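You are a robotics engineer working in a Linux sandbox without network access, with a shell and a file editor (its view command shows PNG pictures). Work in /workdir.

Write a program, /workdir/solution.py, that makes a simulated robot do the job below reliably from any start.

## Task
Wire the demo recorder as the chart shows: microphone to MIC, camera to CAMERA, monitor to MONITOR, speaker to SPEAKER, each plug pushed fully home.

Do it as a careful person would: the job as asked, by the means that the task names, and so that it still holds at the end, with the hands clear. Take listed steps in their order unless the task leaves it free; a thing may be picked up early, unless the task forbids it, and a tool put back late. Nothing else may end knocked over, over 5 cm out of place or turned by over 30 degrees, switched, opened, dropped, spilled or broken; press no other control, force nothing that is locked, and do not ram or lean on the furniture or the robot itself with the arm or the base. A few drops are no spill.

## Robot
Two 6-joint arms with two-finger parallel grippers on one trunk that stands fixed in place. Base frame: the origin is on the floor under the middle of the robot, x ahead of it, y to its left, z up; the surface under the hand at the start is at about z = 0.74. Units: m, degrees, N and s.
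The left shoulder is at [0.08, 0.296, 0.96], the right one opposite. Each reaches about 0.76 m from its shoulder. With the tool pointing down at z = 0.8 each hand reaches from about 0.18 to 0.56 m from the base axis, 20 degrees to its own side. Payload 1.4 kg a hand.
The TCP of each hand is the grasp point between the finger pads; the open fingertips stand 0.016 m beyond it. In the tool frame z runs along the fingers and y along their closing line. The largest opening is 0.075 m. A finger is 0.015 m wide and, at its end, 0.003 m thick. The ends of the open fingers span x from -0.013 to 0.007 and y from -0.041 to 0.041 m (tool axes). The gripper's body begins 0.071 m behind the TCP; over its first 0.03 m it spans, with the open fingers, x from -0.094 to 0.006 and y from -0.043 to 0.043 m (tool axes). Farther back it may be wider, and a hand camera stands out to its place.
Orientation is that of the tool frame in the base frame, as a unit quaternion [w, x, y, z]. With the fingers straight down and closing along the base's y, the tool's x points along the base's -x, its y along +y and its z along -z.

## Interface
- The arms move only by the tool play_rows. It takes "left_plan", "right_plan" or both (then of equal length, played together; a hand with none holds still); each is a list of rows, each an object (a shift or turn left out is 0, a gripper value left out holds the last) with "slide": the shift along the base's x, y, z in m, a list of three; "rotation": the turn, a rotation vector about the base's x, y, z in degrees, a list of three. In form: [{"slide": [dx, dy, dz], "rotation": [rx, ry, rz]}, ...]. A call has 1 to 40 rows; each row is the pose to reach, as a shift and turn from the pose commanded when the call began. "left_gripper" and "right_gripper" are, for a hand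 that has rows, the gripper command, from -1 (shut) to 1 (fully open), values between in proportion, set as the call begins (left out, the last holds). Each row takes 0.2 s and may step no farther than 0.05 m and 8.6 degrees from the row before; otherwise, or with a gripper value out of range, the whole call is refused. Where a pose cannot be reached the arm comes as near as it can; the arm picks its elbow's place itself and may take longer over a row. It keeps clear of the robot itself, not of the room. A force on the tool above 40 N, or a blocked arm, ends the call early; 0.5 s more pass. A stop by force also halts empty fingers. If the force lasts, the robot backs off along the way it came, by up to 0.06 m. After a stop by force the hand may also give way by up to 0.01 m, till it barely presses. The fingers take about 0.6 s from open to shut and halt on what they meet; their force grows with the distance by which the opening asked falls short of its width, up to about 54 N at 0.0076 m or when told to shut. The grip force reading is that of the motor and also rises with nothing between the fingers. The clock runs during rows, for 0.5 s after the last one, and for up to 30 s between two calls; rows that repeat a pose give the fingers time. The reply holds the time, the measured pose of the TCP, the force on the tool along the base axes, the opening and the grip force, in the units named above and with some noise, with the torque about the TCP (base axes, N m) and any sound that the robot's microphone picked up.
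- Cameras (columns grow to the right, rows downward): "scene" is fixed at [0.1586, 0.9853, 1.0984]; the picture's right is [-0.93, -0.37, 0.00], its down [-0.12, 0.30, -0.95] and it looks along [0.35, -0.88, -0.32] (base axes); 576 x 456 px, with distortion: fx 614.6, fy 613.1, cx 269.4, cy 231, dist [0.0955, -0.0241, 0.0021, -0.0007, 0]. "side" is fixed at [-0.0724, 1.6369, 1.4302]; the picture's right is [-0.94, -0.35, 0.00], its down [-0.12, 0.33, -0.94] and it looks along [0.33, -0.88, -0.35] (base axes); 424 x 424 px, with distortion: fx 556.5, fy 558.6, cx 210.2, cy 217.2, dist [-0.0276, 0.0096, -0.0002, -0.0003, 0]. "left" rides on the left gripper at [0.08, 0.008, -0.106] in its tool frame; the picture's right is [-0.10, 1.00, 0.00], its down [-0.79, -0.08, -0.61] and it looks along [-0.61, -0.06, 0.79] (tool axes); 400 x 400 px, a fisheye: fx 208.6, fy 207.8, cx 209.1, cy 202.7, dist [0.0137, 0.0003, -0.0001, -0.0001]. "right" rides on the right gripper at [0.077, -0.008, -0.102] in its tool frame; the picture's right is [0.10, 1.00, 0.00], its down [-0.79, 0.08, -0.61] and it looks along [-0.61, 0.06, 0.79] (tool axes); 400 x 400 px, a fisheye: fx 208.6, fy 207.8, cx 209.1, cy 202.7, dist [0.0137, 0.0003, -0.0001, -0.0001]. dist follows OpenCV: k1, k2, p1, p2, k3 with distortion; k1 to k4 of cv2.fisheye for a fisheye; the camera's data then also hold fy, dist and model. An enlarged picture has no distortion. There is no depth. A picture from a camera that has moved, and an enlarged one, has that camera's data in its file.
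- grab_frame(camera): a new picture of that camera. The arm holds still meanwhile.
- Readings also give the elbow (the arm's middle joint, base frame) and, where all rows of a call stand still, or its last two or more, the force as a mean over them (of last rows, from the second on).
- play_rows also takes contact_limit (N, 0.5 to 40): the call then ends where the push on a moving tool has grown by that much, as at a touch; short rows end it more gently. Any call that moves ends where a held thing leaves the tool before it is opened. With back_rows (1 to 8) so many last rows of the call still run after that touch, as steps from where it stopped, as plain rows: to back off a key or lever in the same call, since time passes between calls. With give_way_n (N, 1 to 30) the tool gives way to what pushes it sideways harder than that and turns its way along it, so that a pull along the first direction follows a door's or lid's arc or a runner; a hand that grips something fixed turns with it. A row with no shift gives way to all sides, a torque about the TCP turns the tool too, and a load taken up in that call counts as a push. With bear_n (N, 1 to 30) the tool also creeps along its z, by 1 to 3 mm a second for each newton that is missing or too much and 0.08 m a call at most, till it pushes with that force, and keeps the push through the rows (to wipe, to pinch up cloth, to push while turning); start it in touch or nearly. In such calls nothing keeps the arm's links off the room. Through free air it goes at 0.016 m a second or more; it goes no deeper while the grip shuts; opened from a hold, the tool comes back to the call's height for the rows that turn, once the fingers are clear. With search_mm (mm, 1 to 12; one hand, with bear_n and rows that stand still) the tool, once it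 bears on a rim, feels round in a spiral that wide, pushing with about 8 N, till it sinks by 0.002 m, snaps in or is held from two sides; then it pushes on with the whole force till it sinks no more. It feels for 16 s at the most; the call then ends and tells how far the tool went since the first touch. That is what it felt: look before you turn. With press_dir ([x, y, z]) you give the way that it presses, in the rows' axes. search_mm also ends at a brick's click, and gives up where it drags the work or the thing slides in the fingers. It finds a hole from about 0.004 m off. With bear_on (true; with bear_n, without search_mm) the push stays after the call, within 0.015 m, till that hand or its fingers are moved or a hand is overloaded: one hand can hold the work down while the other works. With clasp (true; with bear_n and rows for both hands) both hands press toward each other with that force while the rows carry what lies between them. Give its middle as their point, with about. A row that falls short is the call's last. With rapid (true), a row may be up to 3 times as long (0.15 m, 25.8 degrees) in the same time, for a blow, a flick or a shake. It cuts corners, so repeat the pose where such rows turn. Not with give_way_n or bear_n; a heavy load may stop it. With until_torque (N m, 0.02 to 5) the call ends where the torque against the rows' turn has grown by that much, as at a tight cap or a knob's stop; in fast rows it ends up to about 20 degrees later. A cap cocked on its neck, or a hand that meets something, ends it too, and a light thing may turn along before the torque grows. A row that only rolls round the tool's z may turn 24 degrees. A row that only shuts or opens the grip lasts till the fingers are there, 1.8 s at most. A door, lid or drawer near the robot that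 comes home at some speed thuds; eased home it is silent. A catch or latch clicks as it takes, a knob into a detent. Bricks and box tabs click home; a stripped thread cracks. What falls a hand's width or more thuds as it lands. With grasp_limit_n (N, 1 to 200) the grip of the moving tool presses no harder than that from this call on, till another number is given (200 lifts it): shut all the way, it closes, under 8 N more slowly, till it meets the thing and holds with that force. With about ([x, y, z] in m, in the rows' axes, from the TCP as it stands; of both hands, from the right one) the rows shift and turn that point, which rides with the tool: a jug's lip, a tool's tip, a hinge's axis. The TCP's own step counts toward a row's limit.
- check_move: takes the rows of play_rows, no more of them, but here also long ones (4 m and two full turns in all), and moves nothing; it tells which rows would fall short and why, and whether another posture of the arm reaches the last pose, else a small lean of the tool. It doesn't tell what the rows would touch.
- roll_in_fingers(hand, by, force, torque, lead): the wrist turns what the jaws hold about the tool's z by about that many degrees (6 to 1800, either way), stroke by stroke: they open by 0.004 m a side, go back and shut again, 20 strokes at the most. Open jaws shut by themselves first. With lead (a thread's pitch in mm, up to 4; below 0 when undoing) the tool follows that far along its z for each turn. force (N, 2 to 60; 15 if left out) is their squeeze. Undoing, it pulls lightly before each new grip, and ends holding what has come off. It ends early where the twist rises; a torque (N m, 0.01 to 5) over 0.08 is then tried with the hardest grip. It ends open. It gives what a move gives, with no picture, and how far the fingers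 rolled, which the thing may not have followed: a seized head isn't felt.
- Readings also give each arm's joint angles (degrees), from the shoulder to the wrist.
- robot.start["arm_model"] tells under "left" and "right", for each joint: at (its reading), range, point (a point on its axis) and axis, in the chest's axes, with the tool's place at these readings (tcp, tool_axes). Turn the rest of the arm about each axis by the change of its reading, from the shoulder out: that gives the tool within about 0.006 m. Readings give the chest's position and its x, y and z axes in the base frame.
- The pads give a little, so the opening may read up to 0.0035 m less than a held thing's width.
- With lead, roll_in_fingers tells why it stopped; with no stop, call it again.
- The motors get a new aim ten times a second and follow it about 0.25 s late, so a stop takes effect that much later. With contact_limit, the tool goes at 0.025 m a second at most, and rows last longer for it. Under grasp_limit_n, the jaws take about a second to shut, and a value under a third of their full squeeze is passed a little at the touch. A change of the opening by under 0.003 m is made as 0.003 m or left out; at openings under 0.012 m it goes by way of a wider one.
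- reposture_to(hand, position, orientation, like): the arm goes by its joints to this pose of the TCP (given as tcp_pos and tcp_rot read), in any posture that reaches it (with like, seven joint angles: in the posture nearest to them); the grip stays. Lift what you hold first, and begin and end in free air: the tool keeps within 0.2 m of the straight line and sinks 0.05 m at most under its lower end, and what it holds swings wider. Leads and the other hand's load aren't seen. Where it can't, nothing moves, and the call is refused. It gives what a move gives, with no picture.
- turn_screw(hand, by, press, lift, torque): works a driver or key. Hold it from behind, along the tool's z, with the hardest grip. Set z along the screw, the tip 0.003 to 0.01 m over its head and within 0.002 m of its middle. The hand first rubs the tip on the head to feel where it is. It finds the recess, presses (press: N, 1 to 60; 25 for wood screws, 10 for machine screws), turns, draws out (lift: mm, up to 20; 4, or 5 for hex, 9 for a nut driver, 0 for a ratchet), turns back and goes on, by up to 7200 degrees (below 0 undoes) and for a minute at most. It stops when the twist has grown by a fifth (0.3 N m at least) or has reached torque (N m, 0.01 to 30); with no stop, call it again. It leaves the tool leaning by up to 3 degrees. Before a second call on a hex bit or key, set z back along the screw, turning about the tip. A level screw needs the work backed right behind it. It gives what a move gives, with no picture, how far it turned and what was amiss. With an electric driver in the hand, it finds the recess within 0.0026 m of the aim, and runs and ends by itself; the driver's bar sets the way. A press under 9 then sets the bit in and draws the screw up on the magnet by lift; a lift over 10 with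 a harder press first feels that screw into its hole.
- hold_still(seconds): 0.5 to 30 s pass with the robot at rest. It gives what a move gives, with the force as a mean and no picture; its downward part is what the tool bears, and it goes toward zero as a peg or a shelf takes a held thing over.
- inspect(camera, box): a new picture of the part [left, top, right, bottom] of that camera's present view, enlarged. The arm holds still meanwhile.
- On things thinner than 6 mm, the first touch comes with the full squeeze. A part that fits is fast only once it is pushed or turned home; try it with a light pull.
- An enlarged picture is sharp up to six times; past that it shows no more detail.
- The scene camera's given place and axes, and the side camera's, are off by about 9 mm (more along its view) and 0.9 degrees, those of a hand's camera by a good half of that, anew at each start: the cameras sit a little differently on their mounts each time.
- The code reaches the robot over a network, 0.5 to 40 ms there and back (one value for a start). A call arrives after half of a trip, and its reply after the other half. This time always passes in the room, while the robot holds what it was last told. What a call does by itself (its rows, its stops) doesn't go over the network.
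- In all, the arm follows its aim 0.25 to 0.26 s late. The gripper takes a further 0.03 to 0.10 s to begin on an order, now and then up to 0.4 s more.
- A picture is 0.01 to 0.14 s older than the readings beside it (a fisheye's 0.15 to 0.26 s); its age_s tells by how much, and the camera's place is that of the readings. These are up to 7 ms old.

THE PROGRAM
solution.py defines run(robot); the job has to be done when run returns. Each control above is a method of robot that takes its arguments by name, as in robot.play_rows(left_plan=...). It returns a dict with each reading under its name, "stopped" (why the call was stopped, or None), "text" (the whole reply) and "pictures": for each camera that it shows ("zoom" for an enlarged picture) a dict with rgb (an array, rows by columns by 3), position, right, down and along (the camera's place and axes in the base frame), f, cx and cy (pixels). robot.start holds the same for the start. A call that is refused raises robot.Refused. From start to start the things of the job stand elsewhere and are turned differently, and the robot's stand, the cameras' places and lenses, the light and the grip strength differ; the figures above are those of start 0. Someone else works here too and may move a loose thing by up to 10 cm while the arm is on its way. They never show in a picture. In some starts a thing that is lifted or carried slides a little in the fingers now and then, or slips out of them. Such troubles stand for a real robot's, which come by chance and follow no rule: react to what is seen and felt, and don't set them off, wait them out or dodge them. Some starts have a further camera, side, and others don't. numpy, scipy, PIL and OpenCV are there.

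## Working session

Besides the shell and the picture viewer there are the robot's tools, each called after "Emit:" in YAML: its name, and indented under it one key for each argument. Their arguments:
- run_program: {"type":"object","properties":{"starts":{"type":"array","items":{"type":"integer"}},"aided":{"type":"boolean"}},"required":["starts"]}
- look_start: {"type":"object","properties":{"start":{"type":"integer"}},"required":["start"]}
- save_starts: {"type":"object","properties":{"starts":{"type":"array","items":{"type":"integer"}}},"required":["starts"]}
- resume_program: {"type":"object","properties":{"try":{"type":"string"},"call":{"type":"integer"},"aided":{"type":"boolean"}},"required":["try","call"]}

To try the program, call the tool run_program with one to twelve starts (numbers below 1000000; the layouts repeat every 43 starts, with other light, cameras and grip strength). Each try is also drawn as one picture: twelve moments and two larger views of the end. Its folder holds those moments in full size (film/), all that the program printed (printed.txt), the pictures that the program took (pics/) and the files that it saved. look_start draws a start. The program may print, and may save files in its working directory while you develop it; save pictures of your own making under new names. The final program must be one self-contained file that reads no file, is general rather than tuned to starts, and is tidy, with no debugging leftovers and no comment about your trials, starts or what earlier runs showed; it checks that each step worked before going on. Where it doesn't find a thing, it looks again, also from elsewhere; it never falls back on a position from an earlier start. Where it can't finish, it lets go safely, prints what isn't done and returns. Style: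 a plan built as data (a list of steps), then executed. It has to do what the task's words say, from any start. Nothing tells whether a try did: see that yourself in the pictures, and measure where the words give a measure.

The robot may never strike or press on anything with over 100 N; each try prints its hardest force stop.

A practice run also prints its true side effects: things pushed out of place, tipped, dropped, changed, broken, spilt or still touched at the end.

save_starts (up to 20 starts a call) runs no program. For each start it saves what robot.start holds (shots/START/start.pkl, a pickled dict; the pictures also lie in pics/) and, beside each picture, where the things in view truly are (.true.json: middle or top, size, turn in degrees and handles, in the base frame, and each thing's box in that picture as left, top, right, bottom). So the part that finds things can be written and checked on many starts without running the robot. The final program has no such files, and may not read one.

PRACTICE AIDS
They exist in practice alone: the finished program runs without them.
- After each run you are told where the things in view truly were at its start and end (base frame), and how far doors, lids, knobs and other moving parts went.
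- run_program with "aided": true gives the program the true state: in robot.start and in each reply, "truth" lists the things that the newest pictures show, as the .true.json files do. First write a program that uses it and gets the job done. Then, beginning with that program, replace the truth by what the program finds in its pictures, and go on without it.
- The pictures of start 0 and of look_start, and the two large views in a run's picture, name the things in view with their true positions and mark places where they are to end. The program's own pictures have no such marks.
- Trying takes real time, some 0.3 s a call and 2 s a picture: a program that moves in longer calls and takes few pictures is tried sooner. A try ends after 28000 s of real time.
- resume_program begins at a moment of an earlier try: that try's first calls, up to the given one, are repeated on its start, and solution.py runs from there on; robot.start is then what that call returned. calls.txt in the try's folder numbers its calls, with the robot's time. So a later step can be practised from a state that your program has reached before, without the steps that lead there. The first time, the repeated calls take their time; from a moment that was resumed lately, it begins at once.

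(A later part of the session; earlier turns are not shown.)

```bash
cd /workdir && cat src/c_arm.py src/z_run.py dev/trace.py
```

```text
# ---------------------------------------------------------------- an arm, its camera and its calibration

FULL_OPENING = 0.075
TILT = 32
# The grip frame sits where the fingertips hold a plug, x along the plug; the tool leans forward over it.
TOOL_IN_GRIP = pose(turn=(0, -TILT * DEG, 0)) @ pose(turn=np.diag([-1.0, 1, -1])) @ pose((0, 0, -0.012))
GRIP_IN_TOOL = inverse(TOOL_IN_GRIP)
FRICTION = np.array([0.37, 0.38, 0.36, 0.63, 0.63, 0.6]) * DEG
FRICTION_PER_LOAD = 0.1 * DEG
STIFFNESS = np.array([80, 80, 80, 10, 10, 10])
STAND_TOP = ((-0.3, 0.155), (-0.425, 0.425), (0, 0.83))
FINGERTIP = np.array([0.005, 0.0015, 0.016])

# Calibration: stand (shift, turn), joint offsets, joint sag, camera mount (shift, turn), play (shift, turn).
STAND, OFFSETS, SAG, MOUNT, PLAY = (slice(k, k + 6) for k in range(0, 30, 6))
CALIBRATION_MEAN = np.r_[np.zeros(12), np.array([0, 0.04, 0.04, 0.6, 0.3, 0]) * DEG, np.zeros(12)]
CALIBRATION_SPREAD = np.r_[0.03, 0.03, 0.008, np.array([1.0, 1.2, 4]) * DEG,
                           np.array([0.1, 1.5, 1.5, 2.5, 2.5, 2.5]) * DEG,
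                           np.array([0.01, 0.08, 0.08, 0.4, 0.7, 0.01]) * DEG,
                           0.005, 0.005, 0.01, np.full(3, 0.55 * DEG),
                           np.full(3, 0.0008), np.full(3, 0.25 * DEG)]
BENT_SPREAD = np.r_[np.full(3, 0.005), np.full(3, 1.5 * DEG)]


def grip_pose(x, y, z, heading, pitch=0, roll=0):
    """A pose of the grip frame; a positive pitch lifts its nose."""
    return pose((x, y, z), Rotation.from_euler("ZYX", (heading, -pitch, roll), degrees=True).as_matrix())


def hand_solids(opening, margin):
    """Convex solids, in the tool frame, that enclose the fingers and the gripper's body."""
    inner = opening / 2 - margin
    sections = ((0.016 + margin, -0.0055, 0.0065, 0.003), (-0.023, -0.043, 0.007, 0.016),
                (-0.037, -0.062, 0.007, 0.022), (-0.048, -0.095, 0.007, 0.026), (-0.07, -0.095, 0.007, 0.03))
    rings = [corners((front - margin, back + margin), (inner, inner + thickness + 2 * margin), (z,))
             for z, front, back, thickness in sections]
    fingers = [np.vstack(pair) * (1, side, 1) for side in (1, -1) for pair in zip(rings, rings[1:])]
    slices = np.linspace(-0.06, 0.06, 5)
    return fingers + [corners((-0.094, 0.012 + margin), ys, (-0.2, -0.062 + margin)) for ys in zip(slices, slices[1:])]


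@functools.lru_cache(None)
def hand_points(opening):
    """Points all over the hand, its wrist and its camera, in the tool frame."""
    solids = hand_solids(opening, 0.0)[:8] + [corners((-0.094, 0.006), (-0.045, 0.045), (-0.1, -0.062)),
                                              corners((-0.08, -0.008), (-0.036, 0.036), (-0.24, -0.1)),
                                              corners((0.065, 0.1), (-0.025, 0.025), (-0.125, -0.09))]
    shares = np.linspace(0, 1, 5)[:, None, None, None]
    points = [(solid[:, None] * shares + solid * (1 - shares)).reshape(-1, 3) for solid in solids]
    points = np.vstack(points)
    return points[np.unique(np.round(points / 0.008), axis=0, return_index=True)[1]]


def find_fingertip(view, tool, opening, side):
    """Pixel of one fingertip in an enlarged picture that shows it against the bench, or None."""
    tip = apply(tool, (FINGERTIP + (0, opening / 2, 0)) * (1, side, 1))
    outward = unit(view.project(tip + 0.01 * tool[:3, 2]) - view.project(tip))
    image = cv2.GaussianBlur(view.rgb, (0, 0), 1.2)
    reach = np.dstack(np.meshgrid(*map(np.arange, view.size))) @ outward
    bench = np.median(image[reach > np.percentile(reach, 70), 0])
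    dark = cv2.morphologyEx(np.uint8(image[..., 0] < 0.62 * bench), cv2.MORPH_OPEN, np.ones((3, 3)))
    count, labels = cv2.connectedComponents(dark)
    sizes = np.bincount(labels[reach < np.percentile(reach, 25)], minlength=count)[1:]
    if not sizes.size or not 0.03 < (labels == 1 + sizes.argmax()).mean() < 0.6:
        return None
    finger = labels == 1 + sizes.argmax()
    millimetre = view.focal[0] * 0.001 / view.local(tip)[2]
    end = reach[finger].max()
    nose = np.argwhere(finger & (reach > end - 1.5 * millimetre))[:, ::-1]
    if nose.min() < 3 or nose.max() > view.size[0] - 4 or np.ptp(nose[:, 0]) > 7 * millimetre:
        return None
    middle = nose.mean(0)
    return middle + outward * (end - middle @ outward)


class Arm:
    """One arm: where it truly is in the row frame, how to get it somewhere, and what its camera sees."""

    def __init__(self, robot, readings, name, obstacles):
        self.robot, self.readings, self.name, self.obstacles = robot, readings, name, obstacles
        self.side = 1 if name == "left" else -1
        self.chain = Chain(readings["arm_model"][name],
                           pose(readings["chest position"], np.array(readings["chest axes"]).T))
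        self.row = np.eye(4)
        self.state, self.covariance = CALIBRATION_MEAN.copy(), np.diag(CALIBRATION_SPREAD ** 2)
        self.camera = inverse(self.tool_read) @ View(readings["pictures"][name]).read
        self.aim, self.lead, self.sag = self.joints, np.zeros(6), np.zeros(6)
        self.heard_snap = False

    # -- readings

    def reading(self, what):
        return np.array(self.readings[f"{self.name}_{what}"], float)

    @property
    def opening(self):
        return float(self.reading("width"))

    @property
    def tool_read(self):
        return pose(self.reading("tcp_pos"), Rotation.from_quat(np.roll(self.reading("tcp_rot"), -1)).as_matrix())

    @property
    def joints(self):
        return self.chain.solve(self.tool_read, self.reading("joint angles")[self.chain.used] * DEG)[0]

    @property
    def grip(self):
        """True pose of the grip frame."""
        return self.model(self.joints)(self.state) @ GRIP_IN_TOOL

    # -- calibration

    def model(self, joints):
        """The true pose of the tool at these joint readings, as a function of the calibration."""
        load, shoulder = self.chain.load(joints), pose(self.chain.points[0])
        before, after = inverse(self.row) @ shoulder, inverse(shoulder)

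        def tool(state):
            bent = self.chain.forward(joints + state[OFFSETS] + state[SAG] * load)[0]
            return before @ pose(*state[STAND].reshape(2, 3)) @ after @ bent @ pose(*state[PLAY].reshape(2, 3))
        return tool

    def mount(self, state):
        """Pose of the camera in the tool frame."""
        return self.camera @ pose(*state[MOUNT].reshape(2, 3))

    def camera_model(self, view):
        joints = self.chain.solve(view.read @ inverse(self.camera), self.joints)[0]
        tool = self.model(joints)
        return lambda state: tool(state) @ self.mount(state)

    def forget_play(self, before):
        """After a move the play in the joints has settled anew, the more so the longer the move was."""
        step = gap(self.tool_read, before)
        keep = np.ones(len(self.state))
        keep[PLAY] = 0.93 * np.exp(-np.linalg.norm(step[:3]) / 0.15 - np.linalg.norm(step[3:]) / 0.7)
        self.state = self.state * keep
        self.covariance = self.covariance * np.outer(keep, keep) + np.diag((1 - keep ** 2) * CALIBRATION_SPREAD ** 2)

    def register(self, view, search=0.005, least=4, bent=False):
        """Refines the calibration on the lettering in a picture; True if enough of that was seen.

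        An arm that pushes, or is stretched far, may be `bent` well beyond its usual play.
        """
        camera, state, prior = self.camera_model(view), self.state.copy(), self.covariance.copy()
        prior[PLAY, PLAY] += bent * np.diag(BENT_SPREAD ** 2)
        view.frame = camera(state)
        hidden = self.hidden(view, 0.0)
        if search > 0.008:
            state[:3] -= self.row[:3, :3] @ common_shift(view, search, hidden)[1]
        for radius in (0.012, 0.007, 0.004) if search > 0.008 else (search,):
            view.frame = camera(state)
            found = sight_marks(view, radius, hidden)
            if len(found) < least:
                break
            state, covariance = fit(lambda trial: sighting_errors(camera(trial), found).ravel(),
                                    self.state, prior, state)
        agreed = (np.linalg.norm(sighting_errors(camera(state), found), axis=1) < 3).sum() if found else 0
        good = agreed >= max(least, 0.6 * len(found))
        if good:
            self.state, self.covariance = state, covariance
        view.frame = camera(self.state)
        return good

    def locate(self, search=0.005):
        """Takes a picture to make sure of where the hand is; True if the lettering told that."""
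        view = self.look()
        return self.register(view, search) or self.register(view, 0.03, 9, bent=True)

    def grip_under_load(self, search):
        """Pose of the grip while it pushes and the arm bends, from a picture; None if too little is seen."""
        saved = self.state, self.covariance
        grip = self.grip if self.register(self.look(), search, bent=True) else None
        self.state, self.covariance = saved
        return grip

    def calibrate_fingertips(self):
        """Refines the camera's mount on the two open fingertips; True if both were seen where they can be."""
        found = []
        for side in (1, -1):
            tip = (FINGERTIP + (0, self.opening / 2, 0)) * (1, side, 1)
            view = self.zoom(apply(self.grip @ TOOL_IN_GRIP, tip), 0.024)
            pixel = find_fingertip(view, view.frame @ inverse(self.mount(self.state)), self.opening, side)
            if pixel is None:
                return False
            found.append(Sighting(tip, unit(np.r_[(pixel - view.centre) / view.focal, 1]), 0.002))
        state, covariance = fit(lambda trial: sighting_errors(self.mount(trial), found).ravel(),
                                self.state, self.covariance, outlier=100)
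        change = (state - self.state)[MOUNT]
        if change @ np.linalg.solve(self.covariance[MOUNT, MOUNT], change) > 30:
            return False
        self.state, self.covariance = state, covariance
        return True

    # -- pictures

    def placed(self, picture):
        view = View(picture)
        view.frame = self.camera_model(view)(self.state)
        return view

    def look(self):
        return self.placed(self.robot.grab_frame(camera=self.name)["pictures"][self.name])

    def zoom(self, point, radius):
        """An enlarged picture of a ball about a point."""
        lens = View(self.readings["pictures"][self.name])
        lens.frame = self.grip @ TOOL_IN_GRIP @ self.mount(self.state)
        half = np.clip(lens.focal[0] * radius / np.linalg.norm(lens.local(point)), 24, 120)
        x, y = np.clip(lens.project(point), half + 1, lens.size - half - 1)
        box = [int(round(edge)) for edge in (x - half, y - half, x + half, y + half)]
        return self.placed(self.robot.inspect(camera=self.name, box=box)["pictures"]["zoom"])

    def hidden(self, view, margin):
        """Mask of the pixels that the hand itself covers in its own picture."""
        tool = view.frame @ inverse(self.mount(self.state))
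        return view.cover(apply(tool, solid) for solid in hand_solids(self.opening, margin))

    # -- motion

    def joints_for(self, grip, near=None):
        """Joint readings at which the grip truly has this pose, and by how much (m) they miss it."""
        joints = self.joints if near is None else near
        for _ in range(2):
            error = inverse(self.model(joints)(self.state) @ inverse(self.chain.forward(joints)[0]))
            joints, miss = self.chain.solve(error @ grip @ TOOL_IN_GRIP, joints)
        return joints, miss

    def command(self, call, **arguments):
        before = self.tool_read
        reply = call(**arguments)
        self.readings.update({key: value for key, value in reply.items() if key != "pictures"})
        self.forget_play(before)
        return reply

    def play(self, rows, opening=None, **options):
        if opening is not None:
            options[f"{self.name}_gripper"] = float(np.clip(2 * opening / FULL_OPENING - 1, -1, 1))
        plan = [{"slide": row[:3].tolist(), "rotation": (row[3:] / DEG).tolist()} for row in rows]
        return self.command(self.robot.play_rows, **{f"{self.name}_plan": plan}, **options)

    def follow(self, targets, rest=2, **options):
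        """Sends the motors through these aims (joint angles), with what the arm sags added."""
        aims = [self.chain.forward(self.aim)[0]]
        for target in targets:
            before, self.aim = self.aim, target + self.sag
            step = gap(self.chain.forward(self.aim)[0], aims[-1])
            parts = int(max(np.linalg.norm(step[:3]) / 0.042, np.linalg.norm(step[3:]) / (7.8 * DEG))) + 1
            aims += [self.chain.forward(aim)[0] for aim in np.linspace(before, self.aim, parts + 1)[1:]]
        aims += aims[-1:] * rest
        while len(aims) > 1:
            count = next((k for k in range(2, len(aims)) if k > 40
                          or np.linalg.norm(gap(aims[k], aims[0])[3:]) > 150 * DEG), len(aims))
            reply = self.play([gap(goal, aims[0]) for goal in aims[1:count]], **options)
            self.heard_snap |= "snap" in reply["text"]
            if reply["stopped"] or "out of reach" in reply["text"]:
                self.aim, self.lead = self.joints, np.zeros(6)
                raise Trouble(f"the {self.name} arm was stopped: {reply['stopped'] or 'out of reach'}")
            aims = aims[count - 1:]

    def led(self, path):
        """Aims for a list of joint readings: each joint is led by its friction in the way that it moves."""
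        anchor, aims = self.joints, []
        friction = FRICTION + FRICTION_PER_LOAD * np.abs(self.chain.load(path[-1]))
        for joints in path:
            moving = np.abs(joints - anchor) > 0.08 * DEG
            self.lead = np.where(moving, np.sign(joints - anchor) * friction, self.lead)
            anchor = np.where(moving, joints, anchor)
            aims.append(anchor + self.lead)
        return aims

    def drive(self, path, touching=False, **options):
        """Follows a list of joint readings; where it ends in free air, it notes how much the arm sags there."""
        self.follow(self.led(path), **options)
        if not touching and np.abs(self.joints - path[-1]).max() < 3 * DEG:
            self.sag = self.sag + 0.85 * (path[-1] - self.joints)

    def strain(self, point, force):
        """How far the aim has to lie beyond the joints for this force (row frame) at a point of the hand."""
        _, points, axes = self.chain.forward(self.joints)
        to_read = self.tool_read @ GRIP_IN_TOOL @ inverse(self.grip)
        return np.cross(axes, apply(to_read, point) - points) @ to_read[:3, :3] @ force / STIFFNESS

    def relax(self):
        self.follow([self.joints])
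        self.lead = np.zeros(6)

    def azimuth(self, point):
        """The heading from the shoulder to a point."""
        aside = np.asarray(point)[:2] - apply(inverse(self.row), self.chain.points[0])[:2]
        return np.arctan2(aside[1], aside[0]) / DEG

    def numbers(self, grip):
        """The arguments of grip_pose for a pose, with the heading that lies within the wrist's half turn."""
        heading, dip, roll = Rotation.from_matrix(grip[:3, :3]).as_euler("ZYX", degrees=True)
        ahead = self.azimuth(grip[:3, 3])
        return np.r_[grip[:3, 3], ahead + wrap(heading - ahead), -dip, roll]

    def clearance(self, grip, opening):
        """Distance from the hand to the devices and the plugs in them."""
        return distance_to(self.obstacles, apply(grip @ TOOL_IN_GRIP, hand_points(round(opening, 3))))

    def reach(self, grip, near=None, spare=0.0):
        """Joint readings for a pose, or None if the arm can't take it with so much (m) to spare."""
        joints, miss = self.joints_for(grip, near)
        tool = self.chain.forward(joints)[0]
        camera = apply(tool, self.camera[:3, 3])
        free = min(distance_to([STAND_TOP], camera[None]) - 0.033, distance_to([STAND_TOP], tool[None, :3, 3]) - 0.055,
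                   np.linalg.norm((camera - self.chain.points[0])[:2]) - 0.09,
                   0.3 * (np.minimum(joints - self.chain.limits[:, 0], self.chain.limits[:, 1] - joints).min() - DEG),
                   0.1 * (joints[2] - 20 * DEG))
        return joints if miss < 0.0005 and free > spare else None

    def route(self, goals, stride=0.024, margin=0.012):
        """Joint readings along straight lines through these poses, eased at the end; None if the way is not free."""
        stops, opening = [self.numbers(self.grip)], self.opening
        margin = min(margin, *(self.clearance(grip, opening) - 0.002 for grip in (self.grip, goals[-1])))
        for goal in map(self.numbers, goals):
            length = max(np.linalg.norm((goal - stops[-1])[:3]), 0.27 * DEG * np.linalg.norm((goal - stops[-1])[3:]))
            stops += list(np.linspace(stops[-1], goal, int(length / stride) + 2)[1:])
        if length > 0.008:
            stops[-1:] = [stops[-2] + share * (stops[-1] - stops[-2]) for share in (0.6, 0.9, 1)]
        path = [self.joints]
        for stop in stops[1:]:
            grip = grip_pose(*stop)
            path.append(self.reach(grip, path[-1], -0.002) if self.clearance(grip, opening) > margin else None)
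            if path[-1] is None:
                return None
        return path[1:]

    def go(self, *goals, stride=0.024, **options):
        path = self.route(goals, stride)
        if path is None:
            raise Trouble("the way is not free")
        self.drive(path, **options)

    def travel(self, goal, **options):
        """Goes to a pose by way of the free air over the bench."""
        start, end = self.numbers(self.grip), self.numbers(goal)
        middle = (start + end) / 2
        for height, vias in [(height, vias) for height in (0.075, 0.11, 0.16) for vias in
                             ([], [np.r_[-0.13, middle[1:4], -20, 0]], [np.r_[-0.08, middle[1:4], -10, 0]],
                              [np.r_[-0.13, start[1:4], -20, 0], np.r_[-0.13, end[1:4], -20, 0]])]:
            stops = [np.r_[stop[:2], max(stop[2], height), stop[3:]] for stop in (start, *vias, end)]
            path = self.route([grip_pose(*stop) for stop in stops[int(start[2] >= height):]]
                              + [goal] * int(end[2] < height))
            if path is not None:
                return self.drive(path, **options)
        raise Trouble("no way leads there")

    def set_opening(self, opening, **options):
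        self.play([np.zeros(6)] * 4, opening, **options)


def run(robot):
    job, troubles = Wiring(robot), {}
    for step in PLAN + PLAN:
        if step not in job.done:
            try:
                job.connect(step)
            except Trouble as trouble:
                troubles[step] = trouble
    for name in job.ready:
        job.park(job.arms[name])
    for step in PLAN:
        if step not in job.done:
            print(f"Not done: {step.lead.colour} plug in {step.socket}: {troubles[step]}")


# ======================= development tracing (not part of the final program)
import pickle, time, os, traceback, functools as _ft
np.set_printoptions(suppress=True, linewidth=200, precision=1)
_LOG = open('trace.txt', 'w'); KEEP = []; _R = {}
def say(*a): print('%4d' % len(_R['r'].log), *a, file=_LOG, flush=True)
def show(T): return 'None' if T is None else '(%.1f %.1f %.1f | %.1f %.1f %.1f)' % (*T[:3, 3] * 1000, *Rotation.from_matrix(T[:3, :3]).as_euler('ZYX', degrees=True))
def g6(d): return d * [1e3, 1e3, 1e3, 57.3, 57.3, 57.3]
class Recorder:
    def __init__(self, robot, offset=0):
        self._r = robot; self.start = robot.start; self.Refused = robot.Refused; self.log = [None] * offset
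    def __getattr__(self, name):
        f = getattr(self._r, name)
        def call(**k):
            r = f(**k); self.log.append((name, k, {a: b for a, b in r.items() if a != 'pictures'}))
            odd = [l for l in r.get('text', '').split('\n') if l and not l.startswith(('clock', 'left_', 'right_', 'chest')) and 'joints allow' not in l and not l.startswith('stops so far')]
            if odd and name not in ('grab_frame', 'inspect', 'check_move'): say('   [%s]' % name, ' | '.join(odd))
            return r
        return call
def keep(tag, view, **k):
    d = dict(view.__dict__); d['rgb'] = cv2.imencode('.jpg', np.uint8(view.rgb), [cv2.IMWRITE_JPEG_QUALITY, 97, cv2.IMWRITE_JPEG_SAMPLING_FACTOR, cv2.IMWRITE_JPEG_SAMPLING_FACTOR_444])[1]
    if 'hidden' in k: k['hidden'] = np.packbits(k['hidden'])
    KEEP.append(dict(tag=tag, call=len(_R['r'].log), view=d, **k)); return len(KEEP) - 1
def wrap_(owner, name, after=None, before=None):
    f = owner[name] if isinstance(owner, dict) else getattr(owner, name)
    @_ft.wraps(f)
    def g(*a, **k):
        _R.setdefault('stack', []).append(name)
        try:
            c = before(*a, **k) if before else None
            r = f(*a, **k)
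            if after: after(r, c, *a, **k)
            return r
        except Trouble as t:
            if not getattr(t, 'said', 0): say('!!', '/'.join(_R['stack']), t); t.said = 1
            raise
        finally: _R['stack'].pop()
    if isinstance(owner, dict): owner[name] = g
    else: setattr(owner, name, g)
def caller(): return _R['stack'][-2] if len(_R['stack']) > 1 else ''
def _fit(r, c, view, lead, guess, spread, hidden, *a, **k):
    i = keep(caller(), view, P=r[0], guess=guess, lead=lead.colour, hidden=hidden, spread=spread)
    say('  fit#%d' % i, caller(), show(r[0]), 'q %.2f' % r[1], 'rel', show(inverse(guess) @ r[0]))
def _spot(r, c, view, lead, hidden):
    i = keep('spot', view, P=r[0][1] if r else None, lead=lead.colour, hidden=hidden); say('  spot#%d' % i, [('%.2f' % s, '%.0f %.0f %.0f' % (*P[:2, 3] * 1000, heading_of(P))) for s, P in r])
def _reg(r, c, arm, view, *a, **k):
    d = g6(gap(arm.grip, c))
    if not r and caller() not in ('survey', 'take', 'crossed') or caller() in ('find_devices', 'calibrate') or r and k.get('bent') and caller() != 'grip_under_load': say('  reg#%d' % keep('reg', view, hidden=arm.hidden(view, 0.0)), caller(), r, d)
def scene(tag='scene'):
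    keep(tag, View(_R['r'].grab_frame(camera='scene')['pictures']['scene']))
def snap(job, name):
    d = dict(job.__dict__); d.pop('robot'); d['calls'] = len(_R['r'].log)
    d['arms'] = {n: {k: (dict(v.__dict__) if k == 'chain' else v) for k, v in a.__dict__.items() if k != 'robot'} for n, a in job.arms.items()}
    d['done'] = [s.socket for s in job.done]; d['lodged'] = [s.socket for s in job.lodged]; d['lifts'] = {k.colour: v for k, v in job.lifts.items()}; d['last_seen'] = {k.colour: v for k, v in job.last_seen.items()}
    if not os.path.exists(f'snap_{name}.pkl'): pickle.dump(d, open(f'snap_{name}.pkl', 'wb'))
def restore(job, path):
    d = pickle.load(open(path, 'rb')); _R['r'].log = [None] * d.pop('calls')
    for n, v in d['arms'].items():
        c = Chain.__new__(Chain); c.__dict__.update(v['chain']); v['chain'] = c
        a = Arm.__new__(Arm); a.__dict__.update(v); a.robot = _R['r']; d['arms'][n] = a
    d['done'] = [s for s in PLAN if s.socket in d['done']]; d['lodged'] = {s for s in PLAN if s.socket in d['lodged']}; d['last_seen'] = {s.lead: d['last_seen'][s.lead.colour] for s in PLAN if s.lead.colour in d['last_seen']}
    d['lifts'] = Counter({s.lead: d.get('lifts', {}).get(s.lead.colour, 0) for s in PLAN})
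    d.setdefault('cramped', False); d.setdefault('tipping', globals().get('TIP', 1)); job.__dict__.update(d); job.robot = _R['r']
G = globals()
wrap_(G, 'fit_plug', _fit); wrap_(G, 'spot_plugs', _spot)
wrap_(G, 'guess_rows', lambda r, c, v: say('  rows', [show(x) for x in r]))
wrap_(Arm, 'register', _reg, lambda arm, *a, **k: arm.grip)
wrap_(Arm, 'calibrate_fingertips', lambda r, c, arm: say('  tips', r, g6(arm.state[MOUNT])))
for n in ('go', 'travel', 'grip_under_load'): wrap_(Arm, n)
wrap_(Wiring, 'tip_over', lambda r, c, job, arm, *a: (say(' tipped', show(arm.grip)), keep('tipped', arm.look())))
for n in ('find_devices', 'identify', 'survey', 'look_down', 'insert', 'carry', 'lay_down', 'let_go', 'park', 'push_again', 'attempt'): wrap_(Wiring, n)
wrap_(Wiring, 'see_hold', lambda r, c, *a: say(' hold', show(r)))
wrap_(Wiring, 'measure_hold')
wrap_(Wiring, 'crossed', lambda r, c, *a: say(' crossed', r))
wrap_(Wiring, 'in_the_way', lambda r, c, *a: say(' in the way', r))
wrap_(Wiring, 'lay_aside', lambda r, c, job, arm, lead, p: (say(' laid aside', show(arm.grip)), job.survey(arm, lead, (-0.05, arm.side * 0.45), 0.17)))
wrap_(Wiring, 'seen_in_socket', lambda r, c, *a: say(' in socket', show(r)))
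wrap_(Wiring, 'calibrate', lambda r, c, job, arm: (say('calibrated', arm.name, 'row', show(job.row)), snap(job, 'cal_' + arm.name)))
wrap_(Wiring, 'connect', lambda r, c, job, step: say('DONE', step.socket), lambda job, step: (say('== step', step.socket), snap(job, step.socket)))
wrap_(Wiring, 'find_plug', lambda r, c, *a: say(' plug', show(r)))
wrap_(Wiring, 'take', lambda r, c, job, arm, lead, plug, grip: say(' took at', show(grip), 'w %.1f' % (arm.opening * 1000)))
wrap_(Wiring, 'turn_round', lambda r, c, job, arm, *a: say(' laid', show(arm.grip)))
wrap_(Wiring, 'recover', None, lambda job, arm, step: (say(' recover w %.1f' % (arm.opening * 1000)), keep('recover', arm.look())))
wrap_(Wiring, 'push', lambda r, c, job, arm, tip, seen, places, forces: _R.update(push='F %.0f f %s w %.1f' % (np.max(forces), arm.reading('force').round(), arm.opening * 1000) + (' from %s' % ((seen[:3, 3] - places[0]) * 1000) if caller() == 'touch' else '')))
wrap_(Wiring, 'feel', lambda r, c, *a: say('  ' + caller(), show(r), _R.pop('push', '')))
for n in ('enter', 'press_home', 'touch'): wrap_(Wiring, n)
RESUME = globals().get('RESUME')
if globals().get('ONLY'): PLAN[:] = [s for s in PLAN if s.hand == ONLY]
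_init = Wiring.__init__
def _new(self, robot):
    if RESUME: restore(self, RESUME); PLAN[:] = [s for s in PLAN if s not in self.done]
    else: _init(self, robot)
    _R['job'] = self
Wiring.__init__ = _new
_run = run
def run(robot):
    _R['r'] = robot = Recorder(robot); t0 = time.time()
    try: _run(robot)
    except Exception: traceback.print_exc(file=_LOG); raise
    finally:
        say('real %.0f s cpu %.0f s' % (time.time() - t0, time.process_time()))
        pickle.dump(KEEP, open('keep.pkl', 'wb')); pickle.dump(robot.log, open('log.pkl', 'wb'))
```

```bash
cd /workdir && cat src/d_plugs.py
```

```text
# ---------------------------------------------------------------- the plugs and how they are seen

# A plug's frame sits in the middle of its body, x toward the pin. Sections are (width, height).
# A pin that has sunk deeper than `entry` is in its socket, not on the rim.
Lead = namedtuple("Lead", "colour body pin pin_length entry")
RED = Lead("red", (0.0147, 0.0147), (0.0063, 0.0063), 0.030, 0.0028)
GREY = Lead("grey", (0.021, 0.012), (0.014, 0.0045), 0.009, 0.0011)
BLACK = Lead("black", (0.021, 0.012), (0.014, 0.0045), 0.009, 0.0011)
GREEN = Lead("green", (0.012, 0.012), (0.0035, 0.0035), 0.014, 0.0018)
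BODY_END, RELIEF_END = 0.016, -0.026
EDGE_KERNEL = np.float32([[1, 2, 3, 4, 5, 0, -5, -4, -3, -2, -1]]) / 15


def ring(x, width, height):
    """Points round a cross-section: a circle, or a rectangle with rounded corners."""
    angle = np.arange(24) * 15 * DEG + 7.5 * DEG
    round_part = np.c_[np.cos(angle), np.sin(angle)]
    radius = width / 2 if width == height else 0.0016
    return np.c_[np.full(24, x), np.sign(round_part) * (np.array([width, height]) / 2 - radius) + radius * round_part]


def plug_solids(lead):
    """Body, strain relief and pin, as convex solids."""
    tip, blunt = BODY_END + lead.pin_length, np.array(lead.pin) - 0.4 * lead.pin[1]
    edge = 0.0003 if lead.body[0] == lead.body[1] else 0.0011
    return (np.vstack([ring(end * (BODY_END - inset), *(np.array(lead.body) - 2 * (edge - inset)))
                       for end in (1, -1) for inset in (0, edge)]),
            np.vstack([ring(RELIEF_END, 0.0055, 0.0055), ring(-BODY_END, 0.008, 0.008)]),
            np.vstack([ring(BODY_END, *lead.pin), ring(tip - 0.3 * lead.pin[1], *lead.pin), ring(tip, *blunt)]))


def ramp(values, low, high):
    return np.float32(np.clip((values - low) / (high - low), 0, 1))


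def tones_of(view):
    return np.log(cv2.GaussianBlur(view.rgb, (0, 0), 1.0 if view.model is None else 0.5) + 10)


def likeness(view, lead, hidden):
    """Per pixel, from 0 to 1: how much it looks like this lead's plastic, and how little like the bench."""
    tones = tones_of(view)
    free = tones[~hidden & (view.rgb.sum(2) > 150)][::7]
    warmth = np.where(abs(free[:, 0] - free[:, 1] - 0.12) < 0.22, free[:, 0] - free[:, 2], -1)
    wood = np.median(free[warmth >= np.percentile(warmth, 75) - 0.08], axis=0)
    red, green, blue = (tones - wood).transpose(2, 0, 1)
    neutral = ramp(blue - red, 0.06, 0.26)
    plain = ramp(abs(red - green), 0.5, 0.3)
    plastic = {"red": ramp(red - green + 0.7 * np.maximum(blue - green, 0), 0.12, 0.42),
               "green": ramp(green - red, 0.15, 0.45),
               "grey": neutral * plain * ramp(green, -0.95, -0.7),
               "black": ramp(red, -0.55, -1.0) * plain}[lead.colour]
    return plastic, np.max([plastic, neutral, ramp(red, -0.55, -0.9)], axis=0)


def outline(view, solids, plug, hidden):
    """Points of the plug (in its frame) on its silhouette, their outward normals in the picture, and their solids."""
    shapes = [np.float32(view.project(apply(plug, solid))) for solid in solids]
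    hulls = [cv2.convexHull(shape, returnPoints=False)[:, 0] for shape in shapes]
    spacing = 0.0012 * view.focal[0] / np.linalg.norm(view.local(plug[:3, 3]))
    found = []
    for part, (solid, shape, hull) in enumerate(zip(solids, shapes, hulls)):
        closed = np.r_[hull, hull[0]]
        run = np.r_[0, np.cumsum(np.linalg.norm(np.diff(shape[closed], axis=0), axis=1))]
        for place in np.arange(spacing / 2, run[-1], spacing):
            edge = np.searchsorted(run, place) - 1
            share = (place - run[edge]) / (run[edge + 1] - run[edge])
            first, second = closed[edge:edge + 2]
            pixel = shape[first] + share * (shape[second] - shape[first])
            normal = unit((shape[second] - shape[first])[::-1] * (1, -1))
            normal *= np.sign(normal @ (pixel - shape.mean(0)))
            beyond = pixel + 0.7 * spacing * normal
            if not (0 <= beyond.min() and (beyond < view.size - 1).all()) or hidden[int(beyond[1]), int(beyond[0])]:
                continue
            if all(cv2.pointPolygonTest(shapes[other][hulls[other]], beyond.tolist(), False) < 0
                   for other in range(len(solids)) if other != part):
                found.append((solid[first] + share * (solid[second] - solid[first]), normal, part))
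    return [np.array(column) for column in zip(*found)] if len(found) > 8 else None


def fit_plug(view, lead, guess, spread, hidden, reaches=(0.005, 0.003, 0.0015, 0.001)):
    """Fits a plug's silhouette to a picture: its pose, and the share of the silhouette that was found there."""
    images, solids = (*likeness(view, lead, hidden), tones_of(view)), plug_solids(lead)
    step = 0.0002 * view.focal[0] / np.linalg.norm(view.local(guess[:3, 3]))
    state, agreed, prior = np.zeros(7), 0, np.diag(np.r_[spread, step] ** 2)
    for reach in reaches:
        edge = outline(view, solids, guess @ pose(state[:3], state[3:6]), hidden)
        if edge is None:
            return guess, 0
        points, normals, parts = edge

        def pixels(trial):
            return view.project(apply(guess @ pose(trial[:3], trial[3:6]), points)) + trial[6] * normals

        offsets = np.arange(-int(reach / 0.0002) - 5, int(reach / 0.0002) + 6) * step
        lines = np.float32(pixels(state)[:, None] + offsets[:, None] * normals[:, None])
        profiles = [cv2.remap(image, lines[..., 0], lines[..., 1], cv2.INTER_LINEAR, borderMode=cv2.BORDER_REPLICATE)
                    for image in images]
        plastic, foreign, tones = (cv2.filter2D(profile, -1, EDGE_KERNEL)[:, 5:-5] for profile in profiles)
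        contrast = np.abs(tones).max(2)
        drops = 0.65 * np.where(parts[:, None] == 2, foreign, plastic) + 0.55 * contrast / (contrast + 0.15)
        if lead in (RED, GREEN):
            # An edge with the same vivid colour beyond it is only that of a shadow.
            drops *= 1 - 0.9 * profiles[0][:, 10:]
        offsets = offsets[5:-5]
        best = (drops * (1 - 0.3 * (offsets / offsets[-1]) ** 2)).argmax(1)
        near = np.maximum(drops, 0) ** 2 * (abs(offsets - offsets[best][:, None]) < 2.5 * step) + 1e-9
        seen = pixels(state) + (near @ offsets / near.sum(1))[:, None] * normals
        weight = ramp(drops.max(1), 0.12, 0.5) * np.where(parts == 2, 0.6, 1)

        def errors(trial):
            return ((pixels(trial) - seen) * normals).sum(1) / (1.5 * step)

        state = fit(lambda trial: errors(trial) * weight, np.zeros(7), prior, state, 2.0, 4)[0]
        agreed = np.mean(((abs(errors(state)) < 2.2) * (weight > 0.25))[parts < 2]) if (parts < 2).any() else 0
    return guess @ pose(state[:3], state[3:6]), agreed


def resting(lead, x, y, heading, pitch=0, roll=0):
    """The pose of a plug that touches the bench in this attitude."""
    plug = grip_pose(x, y, 0, heading, pitch, roll)
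    return pose((0, 0, -apply(plug, np.vstack(plug_solids(lead)))[:, 2].min())) @ plug


def fit_lying(view, lead, guess, spread, hidden, dips=()):
    """Fits a plug on the bench. A flat one may stand on its narrow side, and a bent cable may dip a plug's nose."""
    place = *guess[:2, 3], heading_of(guess)
    best = fit_plug(view, lead, resting(lead, *place), spread, hidden)
    if best[1] > (0.93 if dips else 0.85):
        return best
    loose = np.maximum(spread, (0, 0, 0.0015, 8 * DEG, 5 * DEG, 0))
    fits = [fit_plug(view, lead, resting(lead, *place, -dip), loose, hidden) for dip in dips]
    # Seen from behind, the top face alone looks like a dipped plug that lies farther on.
    fits = [(plug, agreed - 25 * max(0, (inverse(guess) @ plug)[0, 3])) for plug, agreed in fits if plug[2, 0] < -0.07]
    if lead.body[0] != lead.body[1]:
        fits.append(fit_plug(view, lead, resting(lead, *place, 0, 90), spread[[0, 2, 1, 3, 5, 4]], hidden))
    return max([best] + [other for other in fits if other[1] > 0.25 + 0.77 * best[1]], key=lambda result: result[1])


def plastic_on(view, lead, hidden, frame, xs, ys):
    """Map of this lead's plastic on a patch of a frame's xy plane, in steps of 1 mm; one half where it is hidden."""
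    x, y = np.mgrid[slice(*xs, 0.001), slice(*ys, 0.001)]
    points = apply(frame, np.dstack([x, y, 0 * x]))
    shown = view.sees(points) & (view.sample(points, np.float32(hidden)) == 0)
    return np.where(shown, view.sample(points, likeness(view, lead, hidden)[0]), 0.5)


def streaks(mask):
    """Those blots of a map that are long enough to be pieces of a lead."""
    _, labels, stats, _ = cv2.connectedComponentsWithStats(np.uint8(mask))
    return mask & (stats[:, 2:4].max(1) > 45)[labels]


def spot_plugs(view, lead, hidden):
    """Likely poses of this lead's plugs on the bench, with their scores, best first."""
    step, half = 0.001, 30
    x, y = np.mgrid[-0.22:0.22:step, -0.22:0.22:step]
    plane = np.dstack([x + view.frame[0, 3], y + view.frame[1, 3], np.full_like(x, lead.body[1] / 2)])
    steep = unit(view.frame[:3, 3] - plane)[..., 2] > 0.5
    shown = np.float32(view.sees(plane) & steep & (view.sample(plane, np.float32(hidden)) == 0))
    plastic, foreign = (view.sample(plane, image) * shown for image in likeness(view, lead, hidden))
    foreign = np.maximum(0.4 * (1 - shown), 0.5 * (foreign + plastic))
    offsets = np.dstack(np.mgrid[-half:half + 1, -half:half + 1] * step)
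    scores = []
    for heading in range(0, 360, 10):
        ahead, aside = (offsets @ level(0, 0, 0, heading)[:2, :2]).transpose(2, 0, 1)
        aside = abs(aside) - lead.body[0] / 2
        body = (abs(ahead) < BODY_END) & (aside < 0)
        relief = (ahead < -BODY_END) & (ahead > RELIEF_END - 0.003) & (aside < 0.003 - lead.body[0] / 2)
        around = (abs(ahead) < 0.027) & (aside < 0.009) & (aside > 0.003)
        around |= (abs(abs(ahead) - 0.023) < 0.004) & (aside > 0.006 - lead.body[0] / 2) & (aside < 0.003) & (ahead < 0)
        around |= (abs(ahead - (0.028 if lead is GREY else 0.023)) < 0.004) & (aside < 0.003)
        scores.append(cv2.filter2D(plastic, -1, np.float32(0.85 * body / body.sum() + 0.15 * relief / relief.sum()))
                      - cv2.filter2D(foreign, -1, np.float32(around / around.sum())))
    on_top = (plane[..., 0] > BENCH_EDGE + 0.003) & (abs(plane[..., 1]) < BENCH_SIDE - 0.003)
    best, turn, found = np.max(scores, axis=0) * on_top, np.argmax(scores, axis=0), []
    while best.max() > 0.4 and len(found) < 4:
        at = np.unravel_index(best.argmax(), best.shape)
        found.append((best[at], level(*plane[at], 10 * turn[at])))
        best[np.linalg.norm(plane - plane[at], axis=2) < 0.04] = 0
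    return found
```

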